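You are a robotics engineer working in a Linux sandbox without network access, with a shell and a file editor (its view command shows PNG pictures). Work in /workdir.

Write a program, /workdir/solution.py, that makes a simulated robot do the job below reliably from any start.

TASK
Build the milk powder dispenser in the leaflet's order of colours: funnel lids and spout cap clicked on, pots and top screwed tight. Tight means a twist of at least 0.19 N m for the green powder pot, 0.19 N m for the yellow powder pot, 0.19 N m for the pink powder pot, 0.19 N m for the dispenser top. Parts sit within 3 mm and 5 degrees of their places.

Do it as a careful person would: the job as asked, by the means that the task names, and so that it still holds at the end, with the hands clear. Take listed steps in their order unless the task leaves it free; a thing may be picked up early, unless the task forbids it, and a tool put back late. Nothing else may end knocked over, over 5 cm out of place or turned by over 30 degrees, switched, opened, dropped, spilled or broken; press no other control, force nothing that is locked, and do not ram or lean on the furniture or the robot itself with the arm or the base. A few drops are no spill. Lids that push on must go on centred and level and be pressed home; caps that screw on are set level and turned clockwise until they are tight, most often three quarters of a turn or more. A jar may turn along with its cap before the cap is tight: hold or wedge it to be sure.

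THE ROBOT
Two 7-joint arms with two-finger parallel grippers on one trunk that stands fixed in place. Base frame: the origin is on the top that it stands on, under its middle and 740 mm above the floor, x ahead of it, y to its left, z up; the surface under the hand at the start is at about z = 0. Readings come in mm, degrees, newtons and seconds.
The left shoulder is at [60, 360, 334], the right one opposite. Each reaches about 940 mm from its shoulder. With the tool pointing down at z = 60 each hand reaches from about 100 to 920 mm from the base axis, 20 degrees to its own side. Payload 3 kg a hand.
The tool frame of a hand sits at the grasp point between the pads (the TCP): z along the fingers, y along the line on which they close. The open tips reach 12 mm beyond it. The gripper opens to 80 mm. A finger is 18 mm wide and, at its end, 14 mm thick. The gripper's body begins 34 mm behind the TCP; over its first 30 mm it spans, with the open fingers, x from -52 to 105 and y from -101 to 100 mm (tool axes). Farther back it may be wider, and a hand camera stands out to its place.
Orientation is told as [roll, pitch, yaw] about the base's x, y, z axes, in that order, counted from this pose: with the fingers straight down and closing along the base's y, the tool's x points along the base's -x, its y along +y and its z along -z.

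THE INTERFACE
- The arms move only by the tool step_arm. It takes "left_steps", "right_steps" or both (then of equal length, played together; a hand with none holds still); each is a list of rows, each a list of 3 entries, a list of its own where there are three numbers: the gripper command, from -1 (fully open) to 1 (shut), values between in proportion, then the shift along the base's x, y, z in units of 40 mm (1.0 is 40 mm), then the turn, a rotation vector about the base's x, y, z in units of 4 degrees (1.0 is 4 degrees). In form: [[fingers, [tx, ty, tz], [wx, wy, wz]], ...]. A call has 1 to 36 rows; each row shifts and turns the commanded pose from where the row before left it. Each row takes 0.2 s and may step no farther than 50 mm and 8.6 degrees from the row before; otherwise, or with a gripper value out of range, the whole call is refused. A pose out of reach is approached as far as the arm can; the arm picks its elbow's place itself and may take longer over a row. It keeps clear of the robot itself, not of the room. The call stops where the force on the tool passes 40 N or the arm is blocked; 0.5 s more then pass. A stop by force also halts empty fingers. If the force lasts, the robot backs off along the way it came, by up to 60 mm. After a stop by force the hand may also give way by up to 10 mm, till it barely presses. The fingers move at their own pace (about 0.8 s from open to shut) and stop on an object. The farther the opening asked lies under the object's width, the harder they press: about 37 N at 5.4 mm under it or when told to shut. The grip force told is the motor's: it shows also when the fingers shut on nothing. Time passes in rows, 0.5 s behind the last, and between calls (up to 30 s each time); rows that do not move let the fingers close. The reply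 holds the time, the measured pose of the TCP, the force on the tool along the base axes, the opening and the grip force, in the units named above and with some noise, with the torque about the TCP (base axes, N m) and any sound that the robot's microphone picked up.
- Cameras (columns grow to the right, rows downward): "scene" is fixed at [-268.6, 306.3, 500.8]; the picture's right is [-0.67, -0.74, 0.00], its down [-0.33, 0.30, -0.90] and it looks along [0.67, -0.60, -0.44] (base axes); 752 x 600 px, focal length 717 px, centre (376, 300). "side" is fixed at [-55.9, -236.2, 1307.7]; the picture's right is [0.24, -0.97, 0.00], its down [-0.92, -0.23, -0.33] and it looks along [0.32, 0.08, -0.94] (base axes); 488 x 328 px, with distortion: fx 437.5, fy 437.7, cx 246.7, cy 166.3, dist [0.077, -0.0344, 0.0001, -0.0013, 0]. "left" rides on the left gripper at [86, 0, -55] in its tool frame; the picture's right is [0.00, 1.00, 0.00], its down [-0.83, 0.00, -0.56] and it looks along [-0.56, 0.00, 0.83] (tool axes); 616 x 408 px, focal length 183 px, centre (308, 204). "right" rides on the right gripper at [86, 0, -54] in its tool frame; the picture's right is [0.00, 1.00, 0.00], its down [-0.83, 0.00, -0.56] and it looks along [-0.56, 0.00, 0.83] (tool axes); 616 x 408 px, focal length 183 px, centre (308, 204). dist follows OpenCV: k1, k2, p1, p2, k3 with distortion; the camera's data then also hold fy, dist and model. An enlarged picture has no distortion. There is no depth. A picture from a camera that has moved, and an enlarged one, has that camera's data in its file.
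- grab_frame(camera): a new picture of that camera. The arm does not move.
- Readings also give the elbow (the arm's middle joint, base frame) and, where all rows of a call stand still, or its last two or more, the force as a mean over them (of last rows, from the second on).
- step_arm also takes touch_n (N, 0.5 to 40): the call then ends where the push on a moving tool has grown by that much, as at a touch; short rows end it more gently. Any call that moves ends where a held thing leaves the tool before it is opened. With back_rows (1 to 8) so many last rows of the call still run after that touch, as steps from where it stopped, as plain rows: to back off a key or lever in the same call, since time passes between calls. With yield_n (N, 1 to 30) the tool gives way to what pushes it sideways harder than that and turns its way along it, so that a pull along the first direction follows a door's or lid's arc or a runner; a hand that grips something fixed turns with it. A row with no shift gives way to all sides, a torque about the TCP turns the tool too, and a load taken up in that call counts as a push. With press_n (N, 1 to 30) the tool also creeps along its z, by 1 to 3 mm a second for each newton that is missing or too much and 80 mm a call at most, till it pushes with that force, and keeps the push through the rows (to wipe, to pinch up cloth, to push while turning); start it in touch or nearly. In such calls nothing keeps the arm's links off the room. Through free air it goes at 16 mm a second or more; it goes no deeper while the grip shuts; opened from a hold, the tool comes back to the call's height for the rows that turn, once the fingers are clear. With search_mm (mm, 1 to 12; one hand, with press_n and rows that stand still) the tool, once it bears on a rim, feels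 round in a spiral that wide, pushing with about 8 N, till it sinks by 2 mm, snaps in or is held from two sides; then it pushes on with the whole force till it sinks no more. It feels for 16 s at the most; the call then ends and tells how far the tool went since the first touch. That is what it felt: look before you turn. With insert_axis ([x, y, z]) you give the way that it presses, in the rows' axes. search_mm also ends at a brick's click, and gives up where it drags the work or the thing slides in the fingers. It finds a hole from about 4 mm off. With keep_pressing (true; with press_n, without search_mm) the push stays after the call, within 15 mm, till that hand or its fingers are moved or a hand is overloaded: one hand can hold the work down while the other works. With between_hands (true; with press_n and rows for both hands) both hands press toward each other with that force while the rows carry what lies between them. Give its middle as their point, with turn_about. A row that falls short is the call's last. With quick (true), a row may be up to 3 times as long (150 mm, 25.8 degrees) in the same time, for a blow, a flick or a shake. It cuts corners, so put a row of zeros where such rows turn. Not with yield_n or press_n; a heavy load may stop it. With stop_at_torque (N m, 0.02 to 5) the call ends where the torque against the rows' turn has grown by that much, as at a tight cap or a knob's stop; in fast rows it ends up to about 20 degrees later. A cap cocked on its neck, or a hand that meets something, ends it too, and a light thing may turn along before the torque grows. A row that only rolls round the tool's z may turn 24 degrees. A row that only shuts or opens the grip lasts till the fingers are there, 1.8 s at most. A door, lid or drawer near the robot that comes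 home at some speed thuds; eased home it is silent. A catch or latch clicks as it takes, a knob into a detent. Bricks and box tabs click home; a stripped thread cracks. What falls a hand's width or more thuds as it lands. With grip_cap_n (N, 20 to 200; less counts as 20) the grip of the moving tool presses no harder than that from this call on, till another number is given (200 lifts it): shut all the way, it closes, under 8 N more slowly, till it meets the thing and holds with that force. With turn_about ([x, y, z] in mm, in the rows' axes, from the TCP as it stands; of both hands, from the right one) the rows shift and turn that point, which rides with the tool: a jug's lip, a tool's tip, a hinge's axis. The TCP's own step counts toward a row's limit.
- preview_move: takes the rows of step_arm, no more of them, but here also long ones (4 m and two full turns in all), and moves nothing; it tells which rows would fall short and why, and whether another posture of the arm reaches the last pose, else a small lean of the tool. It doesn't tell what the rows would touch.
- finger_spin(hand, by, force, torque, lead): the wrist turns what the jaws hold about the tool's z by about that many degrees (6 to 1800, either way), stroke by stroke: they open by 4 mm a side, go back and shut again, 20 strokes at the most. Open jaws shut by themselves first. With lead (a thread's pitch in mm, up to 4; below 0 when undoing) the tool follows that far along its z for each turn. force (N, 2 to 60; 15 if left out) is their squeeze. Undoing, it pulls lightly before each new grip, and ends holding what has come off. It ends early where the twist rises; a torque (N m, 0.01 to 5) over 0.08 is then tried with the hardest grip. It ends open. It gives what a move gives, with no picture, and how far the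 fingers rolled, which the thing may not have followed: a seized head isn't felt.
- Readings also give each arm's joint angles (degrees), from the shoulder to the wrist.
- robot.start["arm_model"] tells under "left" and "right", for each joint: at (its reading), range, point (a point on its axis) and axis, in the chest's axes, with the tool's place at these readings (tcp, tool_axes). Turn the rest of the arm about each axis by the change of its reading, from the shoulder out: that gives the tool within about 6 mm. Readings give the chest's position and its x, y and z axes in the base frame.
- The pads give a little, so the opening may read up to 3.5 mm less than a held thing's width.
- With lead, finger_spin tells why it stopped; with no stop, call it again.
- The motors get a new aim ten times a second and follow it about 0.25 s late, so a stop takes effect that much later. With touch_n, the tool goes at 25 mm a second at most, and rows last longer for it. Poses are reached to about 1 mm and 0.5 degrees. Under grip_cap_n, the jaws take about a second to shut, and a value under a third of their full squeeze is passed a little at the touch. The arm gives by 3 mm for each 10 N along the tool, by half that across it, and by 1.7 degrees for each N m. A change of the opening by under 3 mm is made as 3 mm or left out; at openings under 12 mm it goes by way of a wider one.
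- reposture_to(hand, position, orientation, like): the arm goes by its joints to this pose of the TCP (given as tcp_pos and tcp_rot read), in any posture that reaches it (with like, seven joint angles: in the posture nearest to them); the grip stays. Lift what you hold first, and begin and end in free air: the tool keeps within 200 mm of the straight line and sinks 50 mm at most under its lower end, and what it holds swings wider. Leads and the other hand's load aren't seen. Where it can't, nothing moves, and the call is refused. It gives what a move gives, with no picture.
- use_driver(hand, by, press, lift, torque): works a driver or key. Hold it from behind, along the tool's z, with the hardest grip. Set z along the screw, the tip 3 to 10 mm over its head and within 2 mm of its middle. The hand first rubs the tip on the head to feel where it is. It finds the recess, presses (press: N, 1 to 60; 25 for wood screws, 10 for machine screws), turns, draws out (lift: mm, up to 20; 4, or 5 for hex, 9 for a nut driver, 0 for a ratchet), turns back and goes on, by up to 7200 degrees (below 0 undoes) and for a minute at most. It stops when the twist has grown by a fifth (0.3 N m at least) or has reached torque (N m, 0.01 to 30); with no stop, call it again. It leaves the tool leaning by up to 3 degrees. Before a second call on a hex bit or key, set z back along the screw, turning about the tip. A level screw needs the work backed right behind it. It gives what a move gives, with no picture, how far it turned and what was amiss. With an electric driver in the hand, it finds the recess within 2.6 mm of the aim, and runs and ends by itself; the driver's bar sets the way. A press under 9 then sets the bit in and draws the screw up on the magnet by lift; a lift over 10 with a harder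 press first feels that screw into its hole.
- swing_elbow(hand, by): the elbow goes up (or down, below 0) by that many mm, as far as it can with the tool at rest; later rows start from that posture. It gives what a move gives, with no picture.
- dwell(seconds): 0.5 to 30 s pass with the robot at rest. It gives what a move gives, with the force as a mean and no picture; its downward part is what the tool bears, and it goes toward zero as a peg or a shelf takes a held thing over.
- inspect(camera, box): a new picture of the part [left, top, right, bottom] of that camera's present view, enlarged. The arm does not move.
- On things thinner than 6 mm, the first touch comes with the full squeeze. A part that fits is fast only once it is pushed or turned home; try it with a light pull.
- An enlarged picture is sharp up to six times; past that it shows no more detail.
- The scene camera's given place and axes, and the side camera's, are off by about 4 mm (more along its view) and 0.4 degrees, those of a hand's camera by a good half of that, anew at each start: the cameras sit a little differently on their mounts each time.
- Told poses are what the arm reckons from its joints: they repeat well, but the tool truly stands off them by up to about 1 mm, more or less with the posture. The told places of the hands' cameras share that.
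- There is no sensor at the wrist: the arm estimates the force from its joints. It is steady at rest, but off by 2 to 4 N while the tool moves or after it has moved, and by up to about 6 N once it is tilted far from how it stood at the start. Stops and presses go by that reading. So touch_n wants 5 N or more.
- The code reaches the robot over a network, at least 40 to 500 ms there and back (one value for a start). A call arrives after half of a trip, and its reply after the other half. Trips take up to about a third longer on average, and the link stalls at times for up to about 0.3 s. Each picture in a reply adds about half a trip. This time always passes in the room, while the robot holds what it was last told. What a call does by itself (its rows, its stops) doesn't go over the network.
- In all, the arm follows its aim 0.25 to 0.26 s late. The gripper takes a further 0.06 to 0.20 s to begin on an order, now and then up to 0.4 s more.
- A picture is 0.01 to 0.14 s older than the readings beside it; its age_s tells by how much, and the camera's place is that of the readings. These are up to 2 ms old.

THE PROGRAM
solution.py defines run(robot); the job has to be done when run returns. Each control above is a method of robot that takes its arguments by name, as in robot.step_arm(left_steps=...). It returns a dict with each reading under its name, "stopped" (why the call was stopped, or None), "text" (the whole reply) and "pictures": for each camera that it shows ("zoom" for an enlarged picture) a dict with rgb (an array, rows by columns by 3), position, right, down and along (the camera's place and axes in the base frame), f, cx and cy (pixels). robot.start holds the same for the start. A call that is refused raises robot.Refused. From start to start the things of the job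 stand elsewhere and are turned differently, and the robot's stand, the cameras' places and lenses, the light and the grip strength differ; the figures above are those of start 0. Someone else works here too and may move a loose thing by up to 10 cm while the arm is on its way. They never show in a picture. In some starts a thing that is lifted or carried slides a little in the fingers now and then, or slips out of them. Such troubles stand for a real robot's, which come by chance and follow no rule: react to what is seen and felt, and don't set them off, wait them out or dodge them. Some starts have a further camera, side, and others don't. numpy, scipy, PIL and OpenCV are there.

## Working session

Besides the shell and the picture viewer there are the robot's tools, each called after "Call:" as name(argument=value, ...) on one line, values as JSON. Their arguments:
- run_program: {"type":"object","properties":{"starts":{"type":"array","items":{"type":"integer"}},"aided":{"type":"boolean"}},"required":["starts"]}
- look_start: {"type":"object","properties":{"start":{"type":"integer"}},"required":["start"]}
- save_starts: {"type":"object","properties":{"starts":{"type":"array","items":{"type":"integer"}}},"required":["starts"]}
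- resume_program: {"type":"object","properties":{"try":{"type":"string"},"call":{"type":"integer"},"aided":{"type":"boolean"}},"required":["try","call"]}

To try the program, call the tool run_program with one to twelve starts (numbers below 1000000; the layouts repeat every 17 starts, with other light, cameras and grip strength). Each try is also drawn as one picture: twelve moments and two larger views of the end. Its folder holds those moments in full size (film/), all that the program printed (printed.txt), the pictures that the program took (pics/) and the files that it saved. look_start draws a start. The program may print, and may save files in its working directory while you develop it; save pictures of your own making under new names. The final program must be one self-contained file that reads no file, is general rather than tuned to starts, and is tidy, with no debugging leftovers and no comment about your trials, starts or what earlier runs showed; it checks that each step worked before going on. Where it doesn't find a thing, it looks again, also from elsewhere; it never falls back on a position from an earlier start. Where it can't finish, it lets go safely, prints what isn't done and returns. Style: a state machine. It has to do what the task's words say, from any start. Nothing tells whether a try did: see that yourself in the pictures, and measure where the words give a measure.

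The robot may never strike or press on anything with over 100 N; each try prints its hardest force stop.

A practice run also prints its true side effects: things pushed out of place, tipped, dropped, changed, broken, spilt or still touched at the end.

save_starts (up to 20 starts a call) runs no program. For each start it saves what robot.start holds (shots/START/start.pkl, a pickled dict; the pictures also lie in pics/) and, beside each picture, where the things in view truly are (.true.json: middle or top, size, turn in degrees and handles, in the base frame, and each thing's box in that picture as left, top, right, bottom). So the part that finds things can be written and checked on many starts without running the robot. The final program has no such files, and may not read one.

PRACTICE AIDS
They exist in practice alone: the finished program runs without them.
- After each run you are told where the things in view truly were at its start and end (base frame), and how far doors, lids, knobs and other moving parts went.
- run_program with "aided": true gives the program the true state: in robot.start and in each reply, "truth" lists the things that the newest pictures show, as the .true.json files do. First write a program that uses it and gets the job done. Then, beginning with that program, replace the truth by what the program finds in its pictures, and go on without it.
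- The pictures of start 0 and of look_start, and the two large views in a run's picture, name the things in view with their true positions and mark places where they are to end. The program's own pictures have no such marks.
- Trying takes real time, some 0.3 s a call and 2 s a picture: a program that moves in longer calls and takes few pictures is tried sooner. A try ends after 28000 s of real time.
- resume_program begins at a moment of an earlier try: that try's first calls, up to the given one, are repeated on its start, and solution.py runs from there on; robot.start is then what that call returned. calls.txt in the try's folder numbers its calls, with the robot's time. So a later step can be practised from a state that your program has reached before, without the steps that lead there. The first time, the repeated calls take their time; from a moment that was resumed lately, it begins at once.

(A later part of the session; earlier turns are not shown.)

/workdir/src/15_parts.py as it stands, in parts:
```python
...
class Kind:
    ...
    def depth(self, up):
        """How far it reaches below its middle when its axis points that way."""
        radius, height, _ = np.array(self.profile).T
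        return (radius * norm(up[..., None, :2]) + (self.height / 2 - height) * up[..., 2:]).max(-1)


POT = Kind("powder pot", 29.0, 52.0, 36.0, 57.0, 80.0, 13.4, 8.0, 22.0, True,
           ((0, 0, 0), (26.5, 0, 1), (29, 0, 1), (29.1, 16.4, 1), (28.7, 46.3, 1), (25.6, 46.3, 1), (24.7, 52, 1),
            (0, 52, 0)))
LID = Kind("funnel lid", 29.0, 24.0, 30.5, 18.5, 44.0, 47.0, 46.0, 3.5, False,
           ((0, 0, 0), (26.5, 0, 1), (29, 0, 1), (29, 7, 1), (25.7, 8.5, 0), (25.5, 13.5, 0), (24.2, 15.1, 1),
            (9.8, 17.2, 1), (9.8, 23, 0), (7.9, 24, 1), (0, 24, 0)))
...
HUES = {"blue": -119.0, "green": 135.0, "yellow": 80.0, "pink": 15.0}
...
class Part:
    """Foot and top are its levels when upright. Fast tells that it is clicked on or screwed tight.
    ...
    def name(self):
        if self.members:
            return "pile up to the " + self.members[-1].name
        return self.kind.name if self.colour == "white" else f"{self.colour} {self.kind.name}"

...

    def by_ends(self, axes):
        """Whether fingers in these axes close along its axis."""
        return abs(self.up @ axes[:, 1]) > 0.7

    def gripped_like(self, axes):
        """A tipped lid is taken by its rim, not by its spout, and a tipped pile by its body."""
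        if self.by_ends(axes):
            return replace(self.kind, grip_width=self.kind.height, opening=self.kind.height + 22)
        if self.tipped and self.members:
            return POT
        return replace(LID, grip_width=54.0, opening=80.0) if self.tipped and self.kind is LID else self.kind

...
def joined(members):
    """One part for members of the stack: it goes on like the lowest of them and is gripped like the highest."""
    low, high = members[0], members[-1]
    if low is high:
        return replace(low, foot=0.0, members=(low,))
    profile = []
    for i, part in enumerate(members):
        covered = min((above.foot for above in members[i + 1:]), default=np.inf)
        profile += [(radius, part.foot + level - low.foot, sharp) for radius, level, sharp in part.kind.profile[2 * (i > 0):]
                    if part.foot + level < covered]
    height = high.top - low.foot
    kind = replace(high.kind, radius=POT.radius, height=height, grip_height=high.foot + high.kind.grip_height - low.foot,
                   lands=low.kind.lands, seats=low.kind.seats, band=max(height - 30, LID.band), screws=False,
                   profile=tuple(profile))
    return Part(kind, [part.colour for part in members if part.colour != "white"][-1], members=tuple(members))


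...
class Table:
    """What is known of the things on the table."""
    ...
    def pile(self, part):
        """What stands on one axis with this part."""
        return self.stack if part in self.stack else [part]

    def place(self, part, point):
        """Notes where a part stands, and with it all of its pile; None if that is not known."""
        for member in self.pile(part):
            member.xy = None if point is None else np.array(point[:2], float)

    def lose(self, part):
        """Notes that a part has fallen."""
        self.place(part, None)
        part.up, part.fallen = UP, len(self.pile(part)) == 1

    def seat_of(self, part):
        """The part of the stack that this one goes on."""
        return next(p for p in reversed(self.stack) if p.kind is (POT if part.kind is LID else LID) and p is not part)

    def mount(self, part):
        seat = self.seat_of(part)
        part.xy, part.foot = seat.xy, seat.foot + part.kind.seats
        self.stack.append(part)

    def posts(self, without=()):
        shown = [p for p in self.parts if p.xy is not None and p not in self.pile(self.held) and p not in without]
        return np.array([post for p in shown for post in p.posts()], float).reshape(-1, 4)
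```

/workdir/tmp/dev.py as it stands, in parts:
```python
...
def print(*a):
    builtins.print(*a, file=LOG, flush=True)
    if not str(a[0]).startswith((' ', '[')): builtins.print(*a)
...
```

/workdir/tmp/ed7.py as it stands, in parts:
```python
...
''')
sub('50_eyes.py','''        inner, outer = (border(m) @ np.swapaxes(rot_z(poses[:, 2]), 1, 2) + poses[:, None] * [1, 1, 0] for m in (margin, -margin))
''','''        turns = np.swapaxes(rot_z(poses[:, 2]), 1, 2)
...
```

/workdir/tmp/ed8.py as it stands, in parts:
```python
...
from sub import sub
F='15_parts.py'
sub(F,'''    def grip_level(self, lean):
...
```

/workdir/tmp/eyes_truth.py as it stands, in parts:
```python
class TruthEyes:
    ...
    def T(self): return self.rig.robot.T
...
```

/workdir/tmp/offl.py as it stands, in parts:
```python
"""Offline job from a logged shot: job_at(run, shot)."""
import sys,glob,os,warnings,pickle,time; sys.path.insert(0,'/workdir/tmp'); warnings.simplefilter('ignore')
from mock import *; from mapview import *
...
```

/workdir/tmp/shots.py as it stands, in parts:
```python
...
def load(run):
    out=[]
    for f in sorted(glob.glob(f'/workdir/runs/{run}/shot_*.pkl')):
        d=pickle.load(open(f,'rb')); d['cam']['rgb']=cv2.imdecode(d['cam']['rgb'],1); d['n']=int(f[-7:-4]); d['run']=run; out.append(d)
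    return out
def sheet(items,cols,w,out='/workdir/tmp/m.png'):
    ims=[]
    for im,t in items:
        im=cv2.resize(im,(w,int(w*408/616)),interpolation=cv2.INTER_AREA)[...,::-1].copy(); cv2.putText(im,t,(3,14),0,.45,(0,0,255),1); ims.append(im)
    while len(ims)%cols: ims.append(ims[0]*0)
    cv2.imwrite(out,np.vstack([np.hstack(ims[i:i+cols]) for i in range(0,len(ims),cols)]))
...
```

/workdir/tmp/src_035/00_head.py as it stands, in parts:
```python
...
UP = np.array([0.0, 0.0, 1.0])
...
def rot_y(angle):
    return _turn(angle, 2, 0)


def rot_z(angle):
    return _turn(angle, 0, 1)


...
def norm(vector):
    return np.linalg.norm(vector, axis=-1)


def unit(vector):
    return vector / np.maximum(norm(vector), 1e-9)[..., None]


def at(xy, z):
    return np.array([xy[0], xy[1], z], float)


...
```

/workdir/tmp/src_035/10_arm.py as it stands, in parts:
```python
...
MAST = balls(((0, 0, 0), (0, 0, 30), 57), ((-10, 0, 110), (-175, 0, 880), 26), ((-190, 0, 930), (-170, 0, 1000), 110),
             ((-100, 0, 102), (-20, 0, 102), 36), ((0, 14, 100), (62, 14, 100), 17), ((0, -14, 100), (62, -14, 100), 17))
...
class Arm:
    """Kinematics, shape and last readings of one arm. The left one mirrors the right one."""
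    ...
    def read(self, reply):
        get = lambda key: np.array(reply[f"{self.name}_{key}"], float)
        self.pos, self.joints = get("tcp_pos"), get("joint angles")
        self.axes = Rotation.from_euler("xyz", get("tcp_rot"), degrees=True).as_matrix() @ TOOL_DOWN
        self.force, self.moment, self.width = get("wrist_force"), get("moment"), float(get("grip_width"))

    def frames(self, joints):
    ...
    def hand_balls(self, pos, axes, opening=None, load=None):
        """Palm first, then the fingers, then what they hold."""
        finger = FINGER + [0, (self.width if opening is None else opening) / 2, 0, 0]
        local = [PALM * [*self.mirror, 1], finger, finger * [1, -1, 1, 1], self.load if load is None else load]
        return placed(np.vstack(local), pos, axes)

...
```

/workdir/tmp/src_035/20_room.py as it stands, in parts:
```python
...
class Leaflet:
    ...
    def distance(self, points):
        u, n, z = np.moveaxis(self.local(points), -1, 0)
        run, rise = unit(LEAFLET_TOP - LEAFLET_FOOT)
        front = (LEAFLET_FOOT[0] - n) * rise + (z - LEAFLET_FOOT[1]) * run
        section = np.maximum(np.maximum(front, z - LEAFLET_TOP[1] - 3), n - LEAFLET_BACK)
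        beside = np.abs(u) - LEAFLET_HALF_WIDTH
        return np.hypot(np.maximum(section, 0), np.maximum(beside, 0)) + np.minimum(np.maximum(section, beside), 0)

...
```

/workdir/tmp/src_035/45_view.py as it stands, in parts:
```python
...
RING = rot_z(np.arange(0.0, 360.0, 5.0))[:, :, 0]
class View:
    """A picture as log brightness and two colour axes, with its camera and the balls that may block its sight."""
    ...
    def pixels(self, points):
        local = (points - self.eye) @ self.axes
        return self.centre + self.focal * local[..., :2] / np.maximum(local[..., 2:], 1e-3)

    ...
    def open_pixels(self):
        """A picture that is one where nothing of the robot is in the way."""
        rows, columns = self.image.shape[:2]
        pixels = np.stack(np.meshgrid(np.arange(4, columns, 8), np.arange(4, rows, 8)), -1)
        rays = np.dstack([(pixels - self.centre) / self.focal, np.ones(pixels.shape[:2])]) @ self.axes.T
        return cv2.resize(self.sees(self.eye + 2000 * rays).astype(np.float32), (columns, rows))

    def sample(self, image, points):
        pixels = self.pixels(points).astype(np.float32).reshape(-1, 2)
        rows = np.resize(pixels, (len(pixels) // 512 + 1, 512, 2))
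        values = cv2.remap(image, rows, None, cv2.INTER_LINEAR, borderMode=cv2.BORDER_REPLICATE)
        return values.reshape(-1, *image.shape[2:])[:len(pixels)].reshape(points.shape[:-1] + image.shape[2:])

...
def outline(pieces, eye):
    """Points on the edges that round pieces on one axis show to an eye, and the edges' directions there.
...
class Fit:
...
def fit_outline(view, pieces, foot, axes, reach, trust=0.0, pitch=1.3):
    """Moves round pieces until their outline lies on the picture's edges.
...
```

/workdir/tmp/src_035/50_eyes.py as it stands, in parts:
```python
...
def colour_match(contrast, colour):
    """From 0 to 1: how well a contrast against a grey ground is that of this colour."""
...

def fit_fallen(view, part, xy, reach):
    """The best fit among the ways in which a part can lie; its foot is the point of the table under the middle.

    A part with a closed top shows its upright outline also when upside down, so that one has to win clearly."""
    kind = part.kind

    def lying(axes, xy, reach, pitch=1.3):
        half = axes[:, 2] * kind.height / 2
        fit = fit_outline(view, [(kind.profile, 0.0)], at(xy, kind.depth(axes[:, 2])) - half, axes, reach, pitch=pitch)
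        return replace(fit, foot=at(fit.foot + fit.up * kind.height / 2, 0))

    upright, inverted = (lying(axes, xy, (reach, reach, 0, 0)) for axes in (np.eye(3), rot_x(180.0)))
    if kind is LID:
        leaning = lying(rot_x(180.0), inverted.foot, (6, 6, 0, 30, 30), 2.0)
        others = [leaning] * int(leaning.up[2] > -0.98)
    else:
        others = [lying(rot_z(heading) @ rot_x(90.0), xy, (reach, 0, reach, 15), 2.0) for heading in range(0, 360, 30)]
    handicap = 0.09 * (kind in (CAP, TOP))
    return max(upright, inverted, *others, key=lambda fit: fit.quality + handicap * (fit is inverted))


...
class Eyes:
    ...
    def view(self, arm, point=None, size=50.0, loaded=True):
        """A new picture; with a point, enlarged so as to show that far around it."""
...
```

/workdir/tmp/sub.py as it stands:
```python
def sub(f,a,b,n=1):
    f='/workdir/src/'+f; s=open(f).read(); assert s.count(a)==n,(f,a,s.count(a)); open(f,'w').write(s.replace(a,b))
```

```bash
cd /workdir; cat > tmp/ed9.py <<'EOF'
import sys; sys.path.insert(0,'/workdir/tmp')
from sub import sub
F='15_parts.py'
sub(F,'''        if self.members:
            return "pile up to the "''','''        if len(self.members) > 1:
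            return "pile up to the "''')
sub(F,'''        if self.tipped and self.members:''','''        if self.tipped and len(self.members) > 1:''')
sub(F,'''        return replace(low, foot=0.0, members=(low,))
''','''        return Part(low.kind, low.colour, fallen=True, members=(low,))
''')
sub(F,'''    return Part(kind, [part.colour for part in members if part.colour != "white"][-1], members=tuple(members))
''','''    colour = [part.colour for part in members if part.colour != "white"][-1]
    return Part(kind, colour, fallen=True, members=tuple(members))
''')
sub(F,'''"""One part for members of the stack: it goes on like the lowest of them and is gripped like the highest."""''',
'''"""One fallen part for members of the stack: it goes on like the lowest and is gripped like the highest."""''')
sub(F,'''    def by_ends(self, axes):''','''    def upper_pieces(self):
        """What may have come off a fallen pile, as its lids are only clicked on."""
        return [joined(self.members[i:]) for i, member in enumerate(self.members) if i and member.kind is LID]

    def by_ends(self, axes):''')
sub(F,'''        for member in self.pile(part):
            member.xy = None if point is None else np.array(point[:2], float)

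    def lose(self, part):
        """Notes that a part has fallen."""
        self.place(part, None)
        part.up, part.fallen = UP, len(self.pile(part)) == 1

    def seat_of(self, part):
        """The part of the stack that this one goes on."""
        return next(p for p in reversed(self.stack) if p.kind is (POT if part.kind is LID else LID) and p is not part)
''','''        for member in self.pile(part):
            member.last_xy = member.last_xy if member.xy is None else member.xy
            member.xy = None if point is None else np.array(point[:2], float)

    def whole(self, member):
        """The part that this one counts as."""
        return next(p for p in self.parts if p is member or member in p.members)

    def _exchange(self, old, new, stacked):
        self.parts = [p for p in self.parts if p not in old] + new
        if old[0] in self.stack:
            self.stack = new[:stacked]

    def _members(self):
        return [member for part in self.stack for member in part.members or [part]]

    def lose(self, part):
        """Notes that a part has fallen, and with it all of its pile."""
        if len(self.pile(part)) > 1:
            self._exchange(self.stack, [joined(self._members())], 1)
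        elif part in self.parts:
            self.place(part, None)
            part.up, part.rise, part.fallen = UP, 0.0, True

    def split(self, part, piece):
        """Notes that a piece has come off a fallen pile."""
        piece.members[0].fast = False
        self._exchange([part], [joined(part.members[:-len(piece.members)]), piece], 1)

    def resolve(self):
        """Counts the members of a standing stack one by one again."""
        base, members = self.stack[0], self._members()
        if members != self.stack and base.xy is not None and not base.tipped:
            self._exchange(self.stack, members, len(members))
            self.place(members[0], base.xy)

    def covered(self, part):
        """Whether a fallen thing lies where a missing part was last seen."""
        posts = [post for p in self.parts if p.fallen and p.xy is not None for post in p.posts()]
        return part.last_xy is not None and any(norm(part.last_xy - post[:2]) < post[2] for post in posts)

    def seat_of(self, part):
        """The part of the stack that this one goes on."""
        kind = POT if (part.members or [part])[0].kind is LID else LID
        return next(p for p in reversed(self.stack) if p.kind is kind and p is not part)
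''')
F='50_eyes.py'
sub(F,'''def fit_fallen(view, part, xy, reach):
    """The best fit among the ways in which a part can lie; its foot is the point of the table under the middle.
''','''def axes_along(up):
    return rot_z(np.degrees(np.arctan2(up[..., 1], up[..., 0]))) @ rot_y(np.degrees(np.arccos(np.clip(up[..., 2], -1, 1))))


class Cover:
    """Tells how much of a part's colours it would cover in a picture, less what it would cover of anything else."""

    def __init__(self, view, part):
        self.view, self.kind = view, part.kind
        profile = np.array(part.kind.profile)[:, :2]
        run = np.r_[0, np.cumsum(norm(np.diff(profile, axis=0)))]
        cuts = np.linspace(0, run[-1], int(3.5 * run[-1] / part.kind.radius) + 2)
        radius, height = (np.interp(cuts, run, column)[:, None, None] for column in profile.T)
        radii, levels, ring = (radius[1:] + radius[:-1]) / 2, (height[1:] + height[:-1]) / 2, RING[::6]
        self.points = radii * ring + (levels - part.kind.height / 2) * UP
        self.areas = radii * (np.diff(height, axis=0) * ring - np.diff(radius, axis=0) * UP) * 2 * np.pi / len(ring)
        members = part.members or [part]
        feet = [member.foot - members[0].foot for member in members]
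        self.colours = np.array([[m.colour for m, foot in zip(members, feet) if foot <= level][-1] for level in levels.flat])
        contrast, clear = view.image - np.median(view.image, (0, 1)), view.open_pixels()
        self.maps = {colour: cv2.GaussianBlur((clear * (colour_match(contrast, colour) - 0.35)).astype(np.float32), (0, 0), 4)
                     for colour in set(self.colours)}

    def marks(self, middles, ups):
        """In square millimetres at the table's distance."""
        turns = np.swapaxes(axes_along(ups), 1, 2)[:, None]
        points = middles[:, None, None] + self.points @ turns
        sight = self.view.eye - points
        shown = np.maximum((self.areas @ turns * sight).sum(-1), 0) * norm(sight) ** -3 * self.view.frames(points)
        total = sum((shown[:, self.colours == colour] * self.view.sample(image, points[:, self.colours == colour])).sum((1, 2))
                    for colour, image in self.maps.items())
        return total * (self.view.eye[2] / unit(self.view.eye - middles)[:, 2]) ** 2

    def poses(self, point):
        """Marks, middles and axes of the best poses on the line of sight to a point, each in another turn."""
        def distinct(marks, ups, count):
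            picked = []
            for i in np.argsort(-marks):
                if len(picked) < count and np.all(ups[picked] @ ups[i] < 0.92):
                    picked.append(i)
            return picked

        random, eye, kind = np.random.default_rng(0), self.view.eye, self.kind
        ups = unit(random.normal(size=(2500, 3)))
        along = random.uniform(-1, 1, (len(ups), 1)) * max(kind.height / 2 - 15, 0) * ups
        levels = kind.depth(ups) + np.maximum(random.uniform(-55, 55, len(ups)), 0) + along[:, 2]
        middles = eye + np.outer((levels - eye[2]) / (point[2] - eye[2]), point - eye) - along
        middles[:, :2] += random.normal(0, 7, (len(ups), 2))
        marks = self.marks(middles, ups)
        picked = distinct(marks, ups, 16)
        for size in (6.0, 6.0, 4.0, 4.0, 2.5, 1.5):
            shape = (len(picked), 40, 3)
            spread = size * (np.arange(shape[1]) > 0)[:, None]
            ups = unit(ups[picked][:, None] + spread / max(kind.height / 2, 45) * random.normal(size=shape)).reshape(-1, 3)
            middles = (middles[picked][:, None] + spread * 0.7 * random.normal(size=shape)).reshape(-1, 3)
            middles += (eye - middles) * (np.maximum(kind.depth(ups) - middles[:, 2], 0) / (eye[2] - middles[:, 2]))[:, None]
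            marks = self.marks(middles, ups)
            picked = marks.reshape(shape[:2]).argmax(1) + shape[1] * np.arange(shape[0])
        marks, middles, ups = marks[picked], middles[picked], ups[picked]
        return [(marks[i], middles[i], ups[i]) for i in distinct(marks, ups, 8) if marks[i] > max(0.8 * marks.max(), 0)]


def fit_anyhow(view, kind, poses):
    """The best fit near these rough poses; its foot lies under the middle, at the level that it rests on."""
    best = Fit(np.zeros(3), UP, 0.0)
    for _, middle, up in poses:
        tilt = min(10.0, 500 / kind.height)
        fit = fit_outline(view, [(kind.profile, 0.0)], middle - up * kind.height / 2, axes_along(up), (4, 4, 4, tilt, tilt), pitch=1.5)
        middle = fit.foot + fit.up * kind.height / 2
        sight, rise = view.eye - middle, middle[2] - kind.depth(fit.up)
        foot = at(middle, rise) if rise > 2 + 0.025 * sight[2] else at(middle - sight * rise / sight[2], 0)
        best = max(best, Fit(foot, fit.up, fit.quality), key=lambda fit: fit.quality)
    return best


def fit_fallen(view, part, xy, reach):
    """The best fit among the ways in which a part can lie; its foot is the point of the table under the middle.
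''')
EOF
python3 tmp/ed9.py; cat > tmp/t_any.py <<'EOF'
exec(open('/workdir/tmp/offl.py').read())
import cv2,json
from shots import sheet
def pic(run,n):
    f=glob.glob(f'/workdir/runs/{run}/pics/{n:03d}_*.png')[0]; c=json.load(open(f[:-4]+'.json')); c={k:np.array(v) for k,v in c.items()}
    c['rgb']=cv2.imread(f)[...,::-1].copy(); return c
ST=pickle.load(open('/workdir/shots/0/start.pkl','rb')); A=Arm('right',ST); P0=ST['pictures']['right']
LENS=A.axes.T@np.array([P0[k] for k in ('right','down','along')]).T
def view_at(run,n,wide):
    c=pic(run,n); w=pic(run,wide); axes=np.array([w[k] for k in ('right','down','along')]).T@LENS.T
    pos=w['position']-axes@[86,0,-54.5]
    return View(c,c['position'].astype(float),np.vstack([A.hand_balls(pos,axes,80.0),MAST])),c['rgb']
def stack(n):
    t=Table(); st=[t.part(k,c) for c in HUES for k in (POT,LID)]; st[0].xy=np.zeros(2); t.stack=[st[0]]
    for p in st[1:n]: t.mount(p)
    return t.stack
def draw(im,v,kind,fit,col):
    axes=axes_along(fit.up); foot=fit.foot+UP*kind.depth(fit.up)-fit.up*kind.height/2
    pts,_,_=outline([(kind.profile,0.0)],(v.eye-foot)@axes)
    for p in v.pixels(foot+pts@axes.T): cv2.circle(im,(int(p[0]+.5),int(p[1]+.5)),1,col,-1)
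def zooms(run,point,first):
    wide=None
    for f in sorted(glob.glob(f'/workdir/runs/{run}/pics/*.png')):
        n=int(os.path.basename(f)[:3])
        if 'zoom' not in f: wide=n; continue
        if n<first: continue
        c=json.load(open(f[:-4]+'.json')); d=np.array(point)-c['position']; z=d@c['along']
        u,v=c['f']*(d@c['right'])/z+c['cx'],c['f']*(d@c['down'])/z+c['cy']
        if z>0 and abs(u-308)<130 and abs(v-204)<100: yield n,wide
if __name__=='__main__':
  cases=[('035_start104',[229,-171,39],110,[Part(POT,'blue')],470),('035_start110',[482,-127,61],188,[joined(stack(3)),*joined(stack(3)).upper_pieces()],999),
       ('035_start109',[421,-119,30],347,[joined(stack(5)),*joined(stack(5)).upper_pieces()],999),('035_start109',[442,-213,29],347,[joined(stack(3)),*joined(stack(3)).upper_pieces()],999)]
  items=[]
  for run,point,first,parts,last in cases:
    zs=[z for z in zooms(run,point,first) if z[0]<last]; seen=[]
    for n,wide in zs:
        v,im=view_at(run,n,wide)
        if any(norm(v.eye-e)<20 for e in seen) or len(seen)>=5: continue
        seen.append(v.eye); best=None
        for part in parts:
            t0=time.time(); poses=Cover(v,part).poses(np.array(point)+[6,-6,0]); t1=time.time(); fit=fit_anyhow(v,part.kind,poses)
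            print(run,n,'eye z %.0f'%v.eye[2],len(part.members),'marks',[int(p[0]) for p in poses],'foot',fit.foot,'up',fit.up.round(2).tolist(),'q %.2f'%fit.quality,'%.1fs %.1fs'%(t1-t0,time.time()-t1))
            if poses and (best is None or poses[0][0]>best[0]): best=(poses[0][0],part,fit)
        if best: draw(im,v,best[1].kind,best[2],(255,0,0))
        items.append((im,f'{run[-3:]}:{n}'))
  sheet(items,4,400)
EOF
cd tmp; OPENBLAS_NUM_THREADS=1 python3 t_any.py
```

```text
035_start104 118 eye z 535 0 marks [2392, 2385, 2354, 2338, 2318, 2257, 2238] foot [ 226.2 -175.5   15.2] up [0.13, 0.34, -0.93] q 0.48 0.2s 3.2s
035_start104 124 eye z 535 0 marks [2397, 2385, 2380, 2358, 2316, 2171, 2126] foot [ 228.3 -187.9    0. ] up [0.13, 0.3, -0.95] q 0.58 0.2s 3.3s
035_start104 130 eye z 534 0 marks [2132, 2132, 2117, 2086, 2078, 2077, 2070, 2038] foot [ 221.8 -187.8    0. ] up [-0.14, -0.34, 0.93] q 0.63 0.2s 3.8s
035_start104 136 eye z 535 0 marks [2474, 2461, 2444, 2367, 2301, 2216, 2101] foot [ 227.7 -189.9    0. ] up [0.13, 0.29, -0.95] q 0.52 0.2s 3.1s
035_start104 141 eye z 535 0 marks [2439, 2434, 2428, 2385, 2377, 2273, 2267] foot [ 222.2 -190.2    0. ] up [-0.07, -0.31, 0.95] q 0.57 0.2s 3.1s
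035_start110 189 eye z 534 3 marks [4638] foot [ 480.  -126.4    0. ] up [-0.21, 0.43, 0.88] q 0.63 0.3s 0.4s
035_start110 189 eye z 534 2 marks [3249, 2954, 2863, 2840] foot [ 476.2 -115.    37.3] up [-0.21, 0.43, 0.88] q 0.61 0.2s 1.2s
035_start110 196 eye z 534 3 marks [2489, 2202] foot [ 484.4 -130.3    0. ] up [-0.21, 0.43, 0.88] q 0.62 0.3s 0.8s
035_start110 196 eye z 534 2 marks [2424, 2354, 2290, 2231, 2223, 2178, 2110] foot [ 481.4 -124.4   31.6] up [-0.14, 0.45, 0.88] q 0.56 0.2s 2.3s
035_start110 199 eye z 534 3 marks [2463] foot [ 478.3 -127.6    0. ] up [-0.16, 0.47, 0.87] q 0.49 0.3s 0.4s
035_start110 199 eye z 534 2 marks [2402, 2401, 2334, 2301, 2288, 2214, 2173] foot [ 473.8 -119.6   38.9] up [-0.04, 0.56, 0.83] q 0.48 0.2s 2.3s
035_start110 203 eye z 534 3 marks [4698, 4005, 4002] foot [ 481.7 -132.5    0. ] up [-0.2, 0.44, 0.88] q 0.59 0.3s 1.1s
035_start110 203 eye z 534 2 marks [3136, 2943, 2896, 2759, 2708] foot [ 477.2 -121.2   38.4] up [-0.2, 0.43, 0.88] q 0.57 0.2s 1.6s
035_start110 217 eye z 534 3 marks [2776, 2391] foot [ 481.7 -131.6    0. ] up [-0.21, 0.43, 0.88] q 0.60 0.3s 0.7s
035_start110 217 eye z 534 2 marks [2644, 2618, 2562, 2473, 2375, 2351] foot [ 478.1 -120.8   39.4] up [-0.2, -0.0, 0.98] q 0.47 0.2s 1.9s
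035_start109 348 eye z 535 5 marks [2412, 2117] foot [ 405.1 -143.4    0. ] up [-0.08, -0.38, 0.92] q 0.35 0.4s 0.4s
035_start109 348 eye z 535 4 marks [2421, 2330, 2242] foot [ 416.8 -138.8    0. ] up [-0.17, -0.31, 0.93] q 0.61 0.3s 0.6s
035_start109 348 eye z 535 2 marks [2478, 2453, 2392, 2373, 2127] foot [ 425.3 -121.6    0. ] up [-0.01, -0.01, 1.0] q 0.71 0.2s 1.5s
035_start109 356 eye z 534 5 marks [2420, 2375] foot [406.4 -97.6   0. ] up [-0.31, 0.41, 0.86] q 0.59 0.4s 0.4s
035_start109 356 eye z 534 4 marks [2400, 2132, 2088] foot [408.2 -99.1   0. ] up [-0.23, 0.31, 0.92] q 0.60 0.3s 0.6s
035_start109 356 eye z 534 2 marks [2470, 2410, 2398, 2302, 2077, 2073] foot [ 420.5 -115.6    0. ] up [-0.01, 0.0, 1.0] q 0.70 0.2s 1.9s
035_start109 362 eye z 534 5 marks [1883, 1798, 1764] foot [422.4 -93.9   0. ] up [0.04, 0.49, 0.87] q 0.53 0.4s 0.6s
035_start109 362 eye z 534 4 marks [1957, 1853] foot [ 422.4 -103.3    0. ] up [0.02, 0.56, 0.83] q 0.52 0.3s 0.4s
035_start109 362 eye z 534 2 marks [1875, 1860, 1824, 1821, 1661, 1589] foot [ 421.9 -117.2    0. ] up [0.01, 0.01, 1.0] q 0.70 0.2s 1.9s
035_start109 365 eye z 534 5 marks [2252] foot [ 429.7 -138.3    0. ] up [-0.06, -0.51, 0.86] q 0.20 0.4s 0.1s
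035_start109 365 eye z 534 4 marks [2275, 2145] foot [ 423.1 -130.2    0. ] up [0.01, -0.49, 0.87] q 0.43 0.3s 0.3s
035_start109 365 eye z 534 2 marks [2269, 2192, 2155, 2138, 2095, 2089] foot [ 423.5 -139.4   43.3] up [0.08, -0.55, 0.83] q 0.48 0.2s 1.9s
035_start109 368 eye z 534 5 marks [2592] foot [ 419.3 -106.5    0. ] up [-0.13, 0.75, 0.65] q 0.45 0.4s 0.2s
035_start109 368 eye z 534 4 marks [2439, 2109, 2040] foot [416.6 -91.2   0. ] up [-0.08, 0.45, 0.89] q 0.62 0.3s 0.6s
035_start109 368 eye z 534 2 marks [2509, 2443, 2380, 2375, 2181] foot [ 421. -116.    0.] up [-0.01, 0.0, 1.0] q 0.71 0.2s 1.6s
```

View /workdir/tmp/m.png

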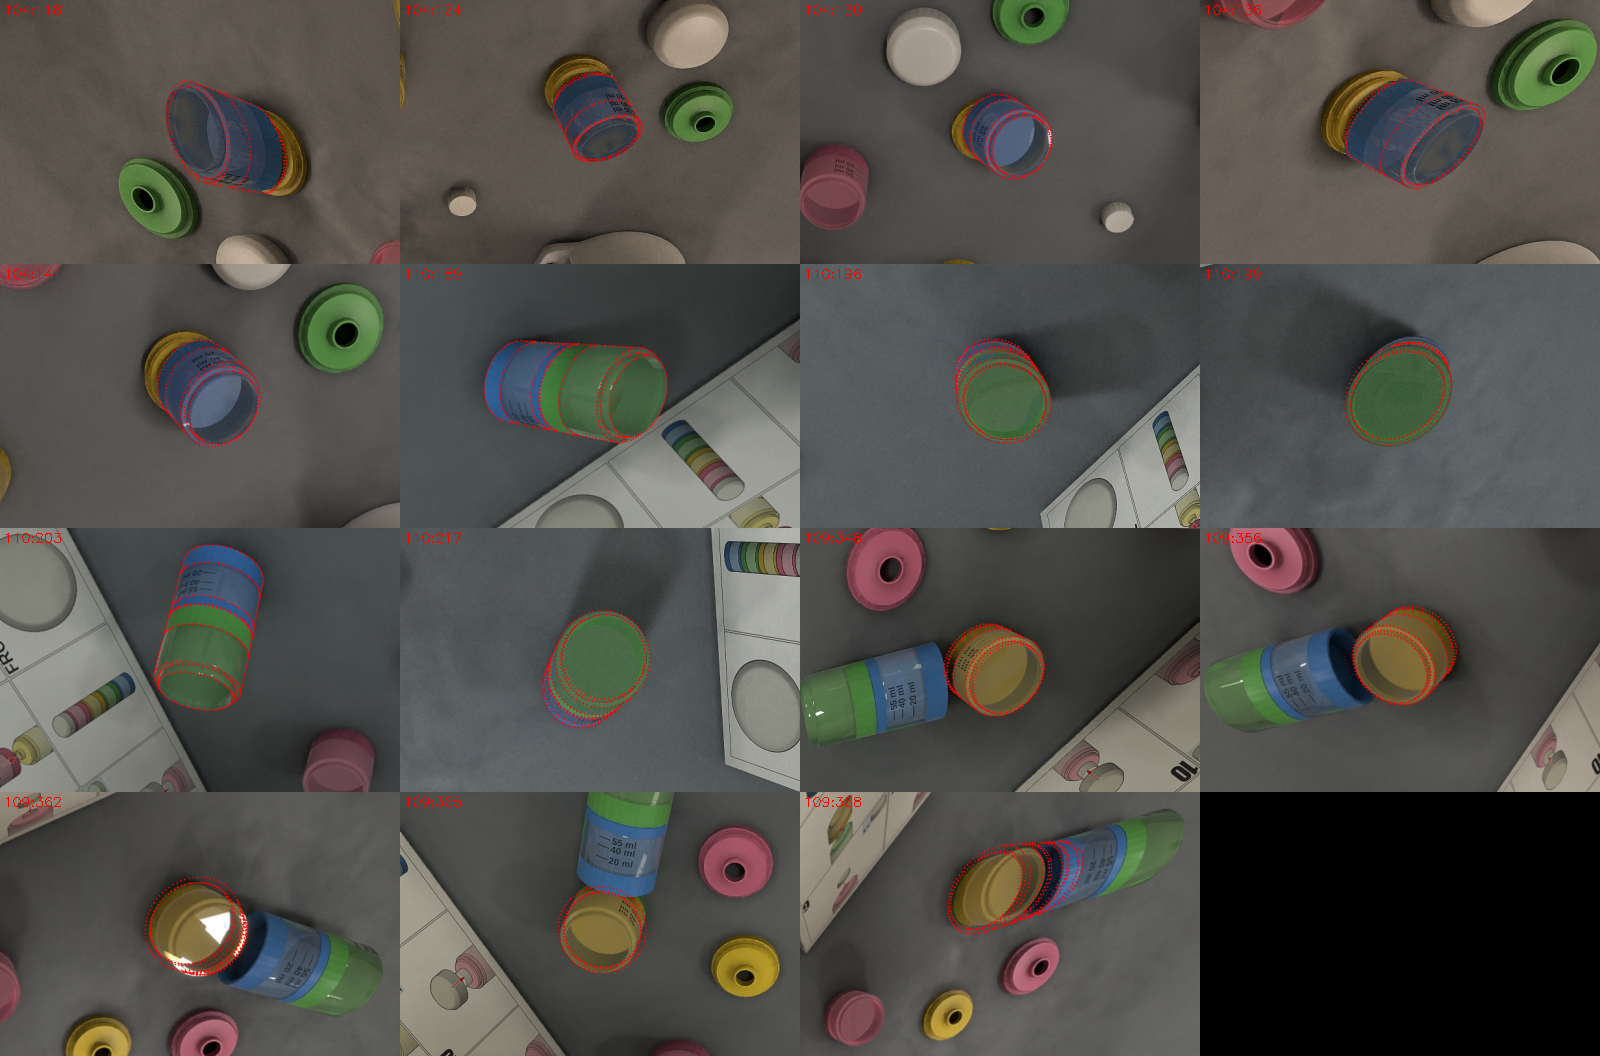

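```bash
cd /workdir; wc -l src/*.py; cat src/00_head.py src/10_arm.py
```

```text
   108 src/00_head.py
   152 src/10_arm.py
   267 src/15_parts.py
   174 src/20_room.py
   108 src/30_rig.py
   319 src/40_plan.py
   152 src/45_view.py
   342 src/50_eyes.py
   577 src/60_job.py
  2199 total
"""Builds the milk powder dispenser with two arms. Units: mm, degrees, N, N m."""
from collections import Counter
from dataclasses import dataclass, field, replace
from itertools import islice, product

import cv2
import numpy as np
from scipy.optimize import minimize
from scipy.spatial.transform import Rotation

UP = np.array([0.0, 0.0, 1.0])


class Trouble(Exception):
    """A step did not work; the job looks at the table again and retries."""


class Refusal(Trouble):
    """The robot refused a call, and nothing moved."""


# ------------------------------------------------------------------ geometry

def _turn(angle, i, j):
    a = np.radians(np.asarray(angle, float))
    m = np.zeros(a.shape + (3, 3))
    m[..., 3 - i - j, 3 - i - j] = 1
    m[..., i, i] = m[..., j, j] = np.cos(a)
    m[..., j, i] = np.sin(a)
    m[..., i, j] = -np.sin(a)
    return m


def rot_x(angle):
    return _turn(angle, 1, 2)


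def rot_y(angle):
    return _turn(angle, 2, 0)


def rot_z(angle):
    return _turn(angle, 0, 1)


def rot_vec(vector):
    return Rotation.from_rotvec(np.array(vector, float), degrees=True).as_matrix()


def vec_of(matrix):
    return Rotation.from_matrix(np.array(matrix)).as_rotvec(degrees=True)


def angles_of(matrix):
    """Roll, pitch and yaw."""
    yaw = np.degrees(np.arctan2(matrix[1, 0], matrix[0, 0]))
    rest = rot_z(-yaw) @ matrix
    return np.r_[np.degrees(np.arctan2([-rest[1, 2], -rest[2, 0]], [rest[1, 1], rest[0, 0]])), yaw]


def wrap(angle):
    return (np.asarray(angle) + 180.0) % 360.0 - 180.0


def norm(vector):
    return np.linalg.norm(vector, axis=-1)


def unit(vector):
    return vector / np.maximum(norm(vector), 1e-9)[..., None]


def at(xy, z):
    return np.array([xy[0], xy[1], z], float)


def grid_of(*ranges):
    """One row for each way to pick a value from each range."""
    return np.stack(np.meshgrid(*ranges), -1).reshape(-1, len(ranges))


TOOL_DOWN = np.diag([-1.0, 1.0, -1.0])


def tool_axes(yaw, lean=0.0):
    """Fingers down; a positive lean lowers the camera's side, 90 is level with the camera below."""
    return rot_z(yaw) @ TOOL_DOWN @ rot_y(-np.asarray(lean, float))


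def lean_of(axes):
    return np.degrees(np.arctan2(-axes[2, 0], -axes[2, 2]))


def balls(*capsules):
    """Rows of x, y, z, radius that fill capsules given as (end, end, radius)."""
    rows = []
    for a, b, radius in capsules:
        count = int(np.ceil(norm(np.subtract(b, a)) / (0.9 * radius))) + 1
        rows += [[*point, radius] for point in np.linspace(a, b, count)]
    return np.array(rows, float).reshape(-1, 4)


def gap_between(a, b):
    """Least gap between each set of balls in a and the balls in b."""
    ca, cb = a[..., :3], b[..., :3]
    square = (ca * ca).sum(-1)[..., :, None] + (cb * cb).sum(-1)[..., None, :] - 2 * ca @ np.swapaxes(cb, -1, -2)
    return (np.sqrt(np.maximum(square, 0)) - a[..., :, None, 3] - b[..., None, :, 3]).min((-1, -2))


# ---------------------------------------------------------------------- arms

LINK_TABLE = ((0, 0, 0), (0, 0, -90), (0, 316, 90), (82.5, 0, 90), (-82.5, 384, -90), (0, 0, 90), (88, 0, 90))
TOOL_LENGTH = 207.0
JOINT_SIGN = np.array([1, 1, 1, -1, 1, -1, 1])
JOINT_ZERO = np.array([0, 0, 0, 0, 0, 180.0, 180.0])
JOINT_LEVER = np.radians([600, 700, 450, 550, 280, 260, 115])

FOOT = ((0, balls(((0, 0, -310), (0, 0, -230), 76), ((0, 0, -200), (0, 0, -100), 61),
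                  ((-95, 35, -300), (-95, -35, -300), 62), ((-60, 0, -270), (-60, 0, -270), 72),
                  ((0, 78, -324), (-90, 78, -324), 26), ((0, -78, -324), (-90, -78, -324), 26))),
        (1, balls(((0, -70, 0), (0, 0, 0), 60), ((0, -50, -40), (0, 0, -120), 58))))
UPPER_ARM = ((2, balls(((0, 0, 70), (0, 0, 70), 60), ((0, -50, 45), (0, -120, 0), 58), ((0, -160, 0), (0, -200, 0), 58))),
             (3, balls(((0, 0, -75), (82, 55, 0), 57), ((82, 0, 0), (82, 0, 0), 57))))
FOREARM = ((4, balls(((0, 0, 55), (-82, 75, 0), 57))),
           (5, balls(((0, 0, -260), (0, 0, -215), 56), ((0, 35, -185), (0, 72, -135), 42),
                     ((0, 82, -105), (0, 88, -45), 38))))
WRIST = ((5, balls(((0, 45, 0), (0, 85, 0), 50))),
         (6, balls(((0, 0, -3), (44, 0, 0), 50), ((88, 40, 0), (88, -80, 0), 46))))
PALM = balls(((13, -91, -44), (13, 91, -44), 10), ((-13, -91, -44), (-13, 91, -44), 10),
             ((0, -74, -72), (0, 74, -72), 31),
             ((14, 87, -62), (16, 85, -92), 16), ((-14, 87, -62), (-16, 85, -92), 16),
             ((14, -87, -62), (16, -85, -92), 16), ((-14, -87, -62), (-16, -85, -92), 16),
             ((-40, 7, -53), (-40, 7, -72), 14), ((-40, -7, -53), (-40, -7, -72), 14),
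             ((92, 0, -62), (92, 0, -62), 21), ((40, 0, -92), (70, 0, -77), 12),
             ((18, -65, -126), (-18, -65, -126), 25), ((0, 60, -112), (0, 88, -108), 19))
FINGER = np.array([[0, 7, 4, 9.5], [0, 9, -8, 10.5], [0, 16, -24, 13]], float)
MAST = balls(((0, 0, 0), (0, 0, 30), 57), ((-10, 0, 110), (-175, 0, 880), 26), ((-190, 0, 930), (-170, 0, 1000), 110),
             ((-100, 0, 102), (-20, 0, 102), 36), ((0, 14, 100), (62, 14, 100), 17), ((0, -14, 100), (62, -14, 100), 17))
STAND_RADIUS, STAND_HEIGHT = 102.0, 150.0
NO_LOAD = np.zeros((0, 4))


def placed(local, pos, axes):
    """Balls given in a frame, in the base frame."""
    centres = pos[..., None, :] + local[:, :3] @ np.swapaxes(axes, -1, -2)
    return np.concatenate([centres, np.broadcast_to(local[:, 3:], centres.shape[:-1] + (1,))], -1)


class Arm:
    """Kinematics, shape and last readings of one arm. The left one mirrors the right one."""

    def __init__(self, name, start):
        model = start["arm_model"][name]
        self.name = name
        self.mirror = np.array([1.0, -1.0 if name == "left" else 1.0, 1.0])
        self.shoulder = np.array(model["point"][0]) + np.array(start["chest position"])
        self.low, self.high = np.array(model["range"]).T
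        self.opening = 80.0
        self.load = NO_LOAD
        self.read(start)

    def read(self, reply):
        get = lambda key: np.array(reply[f"{self.name}_{key}"], float)
        self.pos, self.joints = get("tcp_pos"), get("joint angles")
        self.axes = Rotation.from_euler("xyz", get("tcp_rot"), degrees=True).as_matrix() @ TOOL_DOWN
        self.force, self.moment, self.width = get("wrist_force"), get("moment"), float(get("grip_width"))

    def frames(self, joints):
        q = np.asarray(joints, float) * JOINT_SIGN + JOINT_ZERO
        axes = np.broadcast_to(np.diag(self.mirror), q.shape[:-1] + (3, 3))
        pos = np.broadcast_to(self.shoulder, q.shape[:-1] + (3,))
        chain = [(pos, axes)]
        for i, (a, d, twist) in enumerate(LINK_TABLE):
            pos = pos + a * axes[..., 0]
            axes = axes @ rot_x(twist) @ rot_z(q[..., i])
            pos = pos + d * axes[..., 2]
            chain.append((pos, axes))
        return chain + [(pos + TOOL_LENGTH * axes[..., 2], axes * self.mirror)]

    def tool(self, joints):
        return self.frames(joints)[-1]

    def slack(self, joints):
        """Degrees left to the nearest joint end."""
        return np.minimum(joints - self.low, self.high - joints).min(-1)

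    def postures(self, pos, axes, step=6.0, slack=3.0):
        """Joint angles that reach one tool pose, sampled along the last joint."""
        last = np.arange(self.low[6] + slack + 1, self.high[6] - slack, step)
        axes = self.mirror[:, None] * axes * self.mirror
        wrist_axes = axes @ rot_z(-last - 180) @ rot_x(-90)
        back = TOOL_LENGTH * axes[:, 2] + 88 * wrist_axes[..., 0] - (pos - self.shoulder) * self.mirror
        upper, fore = complex(-82.5, -316), complex(-82.5, 384)
        found = []
        with np.errstate(invalid="ignore"):
            bend = np.arccos((abs(upper) ** 2 + abs(fore) ** 2 - (back * back).sum(-1)) / (2 * abs(upper) * abs(fore)))
            heading = np.angle(fore) - bend
            reach = abs(upper) * np.exp(1j * heading) - fore
            q4 = wrap(np.degrees(np.angle(upper) - heading))
            local = np.einsum("nji,nj->ni", wrist_axes, back)
            roll = np.degrees(np.arcsin(local[:, 2] / reach.real))
            for q5 in (roll, wrap(180 - roll)):
                q6 = np.degrees(np.arctan2(reach.imag, reach.real * np.cos(np.radians(q5)))
                                - np.arctan2(local[:, 1], local[:, 0]))
                lower = rot_x(90) @ rot_z(q4) @ rot_x(-90) @ rot_z(q5) @ rot_x(90) @ rot_z(q6)
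                m = wrist_axes @ np.swapaxes(lower, -1, -2)
                q1 = np.degrees(np.arctan2(m[:, 1, 2], m[:, 0, 2]))
                q2 = np.degrees(np.arccos(np.clip(m[:, 2, 2], -1, 1)))
                q3 = np.degrees(np.arctan2(m[:, 2, 1], -m[:, 2, 0]))
                j6 = wrap(107 - q6) + 73
                found.append(np.stack([q1, q2, q3, -q4, q5, j6, last], -1))
                found.append(np.stack([wrap(q1 + 180), -q2, wrap(q3 + 180), -q4, q5, j6, last], -1))
            found = np.concatenate(found)
            return found[self.slack(found) >= slack]

    def jacobian(self, joints):
        """The tool's pose, and how each joint shifts it and turns it (a radian counts as 200 mm)."""
        chain = self.frames(joints)
        pos, axes = chain[-1]
        spin = np.stack([a[..., 2] for _, a in chain[1:8]], -2) * JOINT_SIGN[:, None] * self.mirror[1]
        lever = pos[..., None, :] - np.stack([p for p, _ in chain[1:8]], -2)
        return pos, axes, np.concatenate([np.cross(spin, lever), 200 * spin], -1)

    def agility(self, joints):
        """The tool's motion to a radian of the joints, in the direction where it is least."""
        return np.linalg.svd(self.jacobian(joints)[2], compute_uv=False)[..., -1]

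    def follow(self, joints, shift=(0, 0, 0), turn=(0, 0, 0)):
        """Postures along a straight move, with the least joint motion as the robot picks them."""
        joints = np.array(joints, float)
        pos0, axes0 = self.tool(joints)
        count = int(np.ceil(max(np.max(norm(shift)) / 12, norm(turn) / 8, 1)))
        path = [joints]
        for part in np.arange(1, count + 1) / count:
            for _ in range(2):
                pos, axes, jacobian = self.jacobian(joints)
                twist = np.radians(vec_of(rot_vec(part * np.array(turn)) @ axes0 @ np.swapaxes(axes, -1, -2)))
                error = np.concatenate([pos0 + part * np.array(shift) - pos, 200 * twist], -1)
                square = np.swapaxes(jacobian, -1, -2) @ jacobian + 4 * np.eye(6)
                joints = joints + np.degrees(jacobian @ np.linalg.solve(square, error[..., None]))[..., 0]
            path.append(joints)
        return np.stack(path, -2)

    def hand_balls(self, pos, axes, opening=None, load=None):
        """Palm first, then the fingers, then what they hold."""
        finger = FINGER + [0, (self.width if opening is None else opening) / 2, 0, 0]
        local = [PALM * [*self.mirror, 1], finger, finger * [1, -1, 1, 1], self.load if load is None else load]
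        return placed(np.vstack(local), pos, axes)

    def link_balls(self, joints):
        """Balls of the foot, the upper arm, the forearm and the wrist, and the tool's pose."""
        chain = self.frames(joints)
        groups = [np.concatenate([placed(local, *chain[i]) for i, local in group], -2)
                  for group in (FOOT, UPPER_ARM, FOREARM, WRIST)]
        return groups, chain[-1]

    def all_balls(self, joints=None, opening=None):
        groups, tool = self.link_balls(self.joints if joints is None else joints)
        return np.concatenate(groups + [self.hand_balls(*tool, opening)], -2)
```

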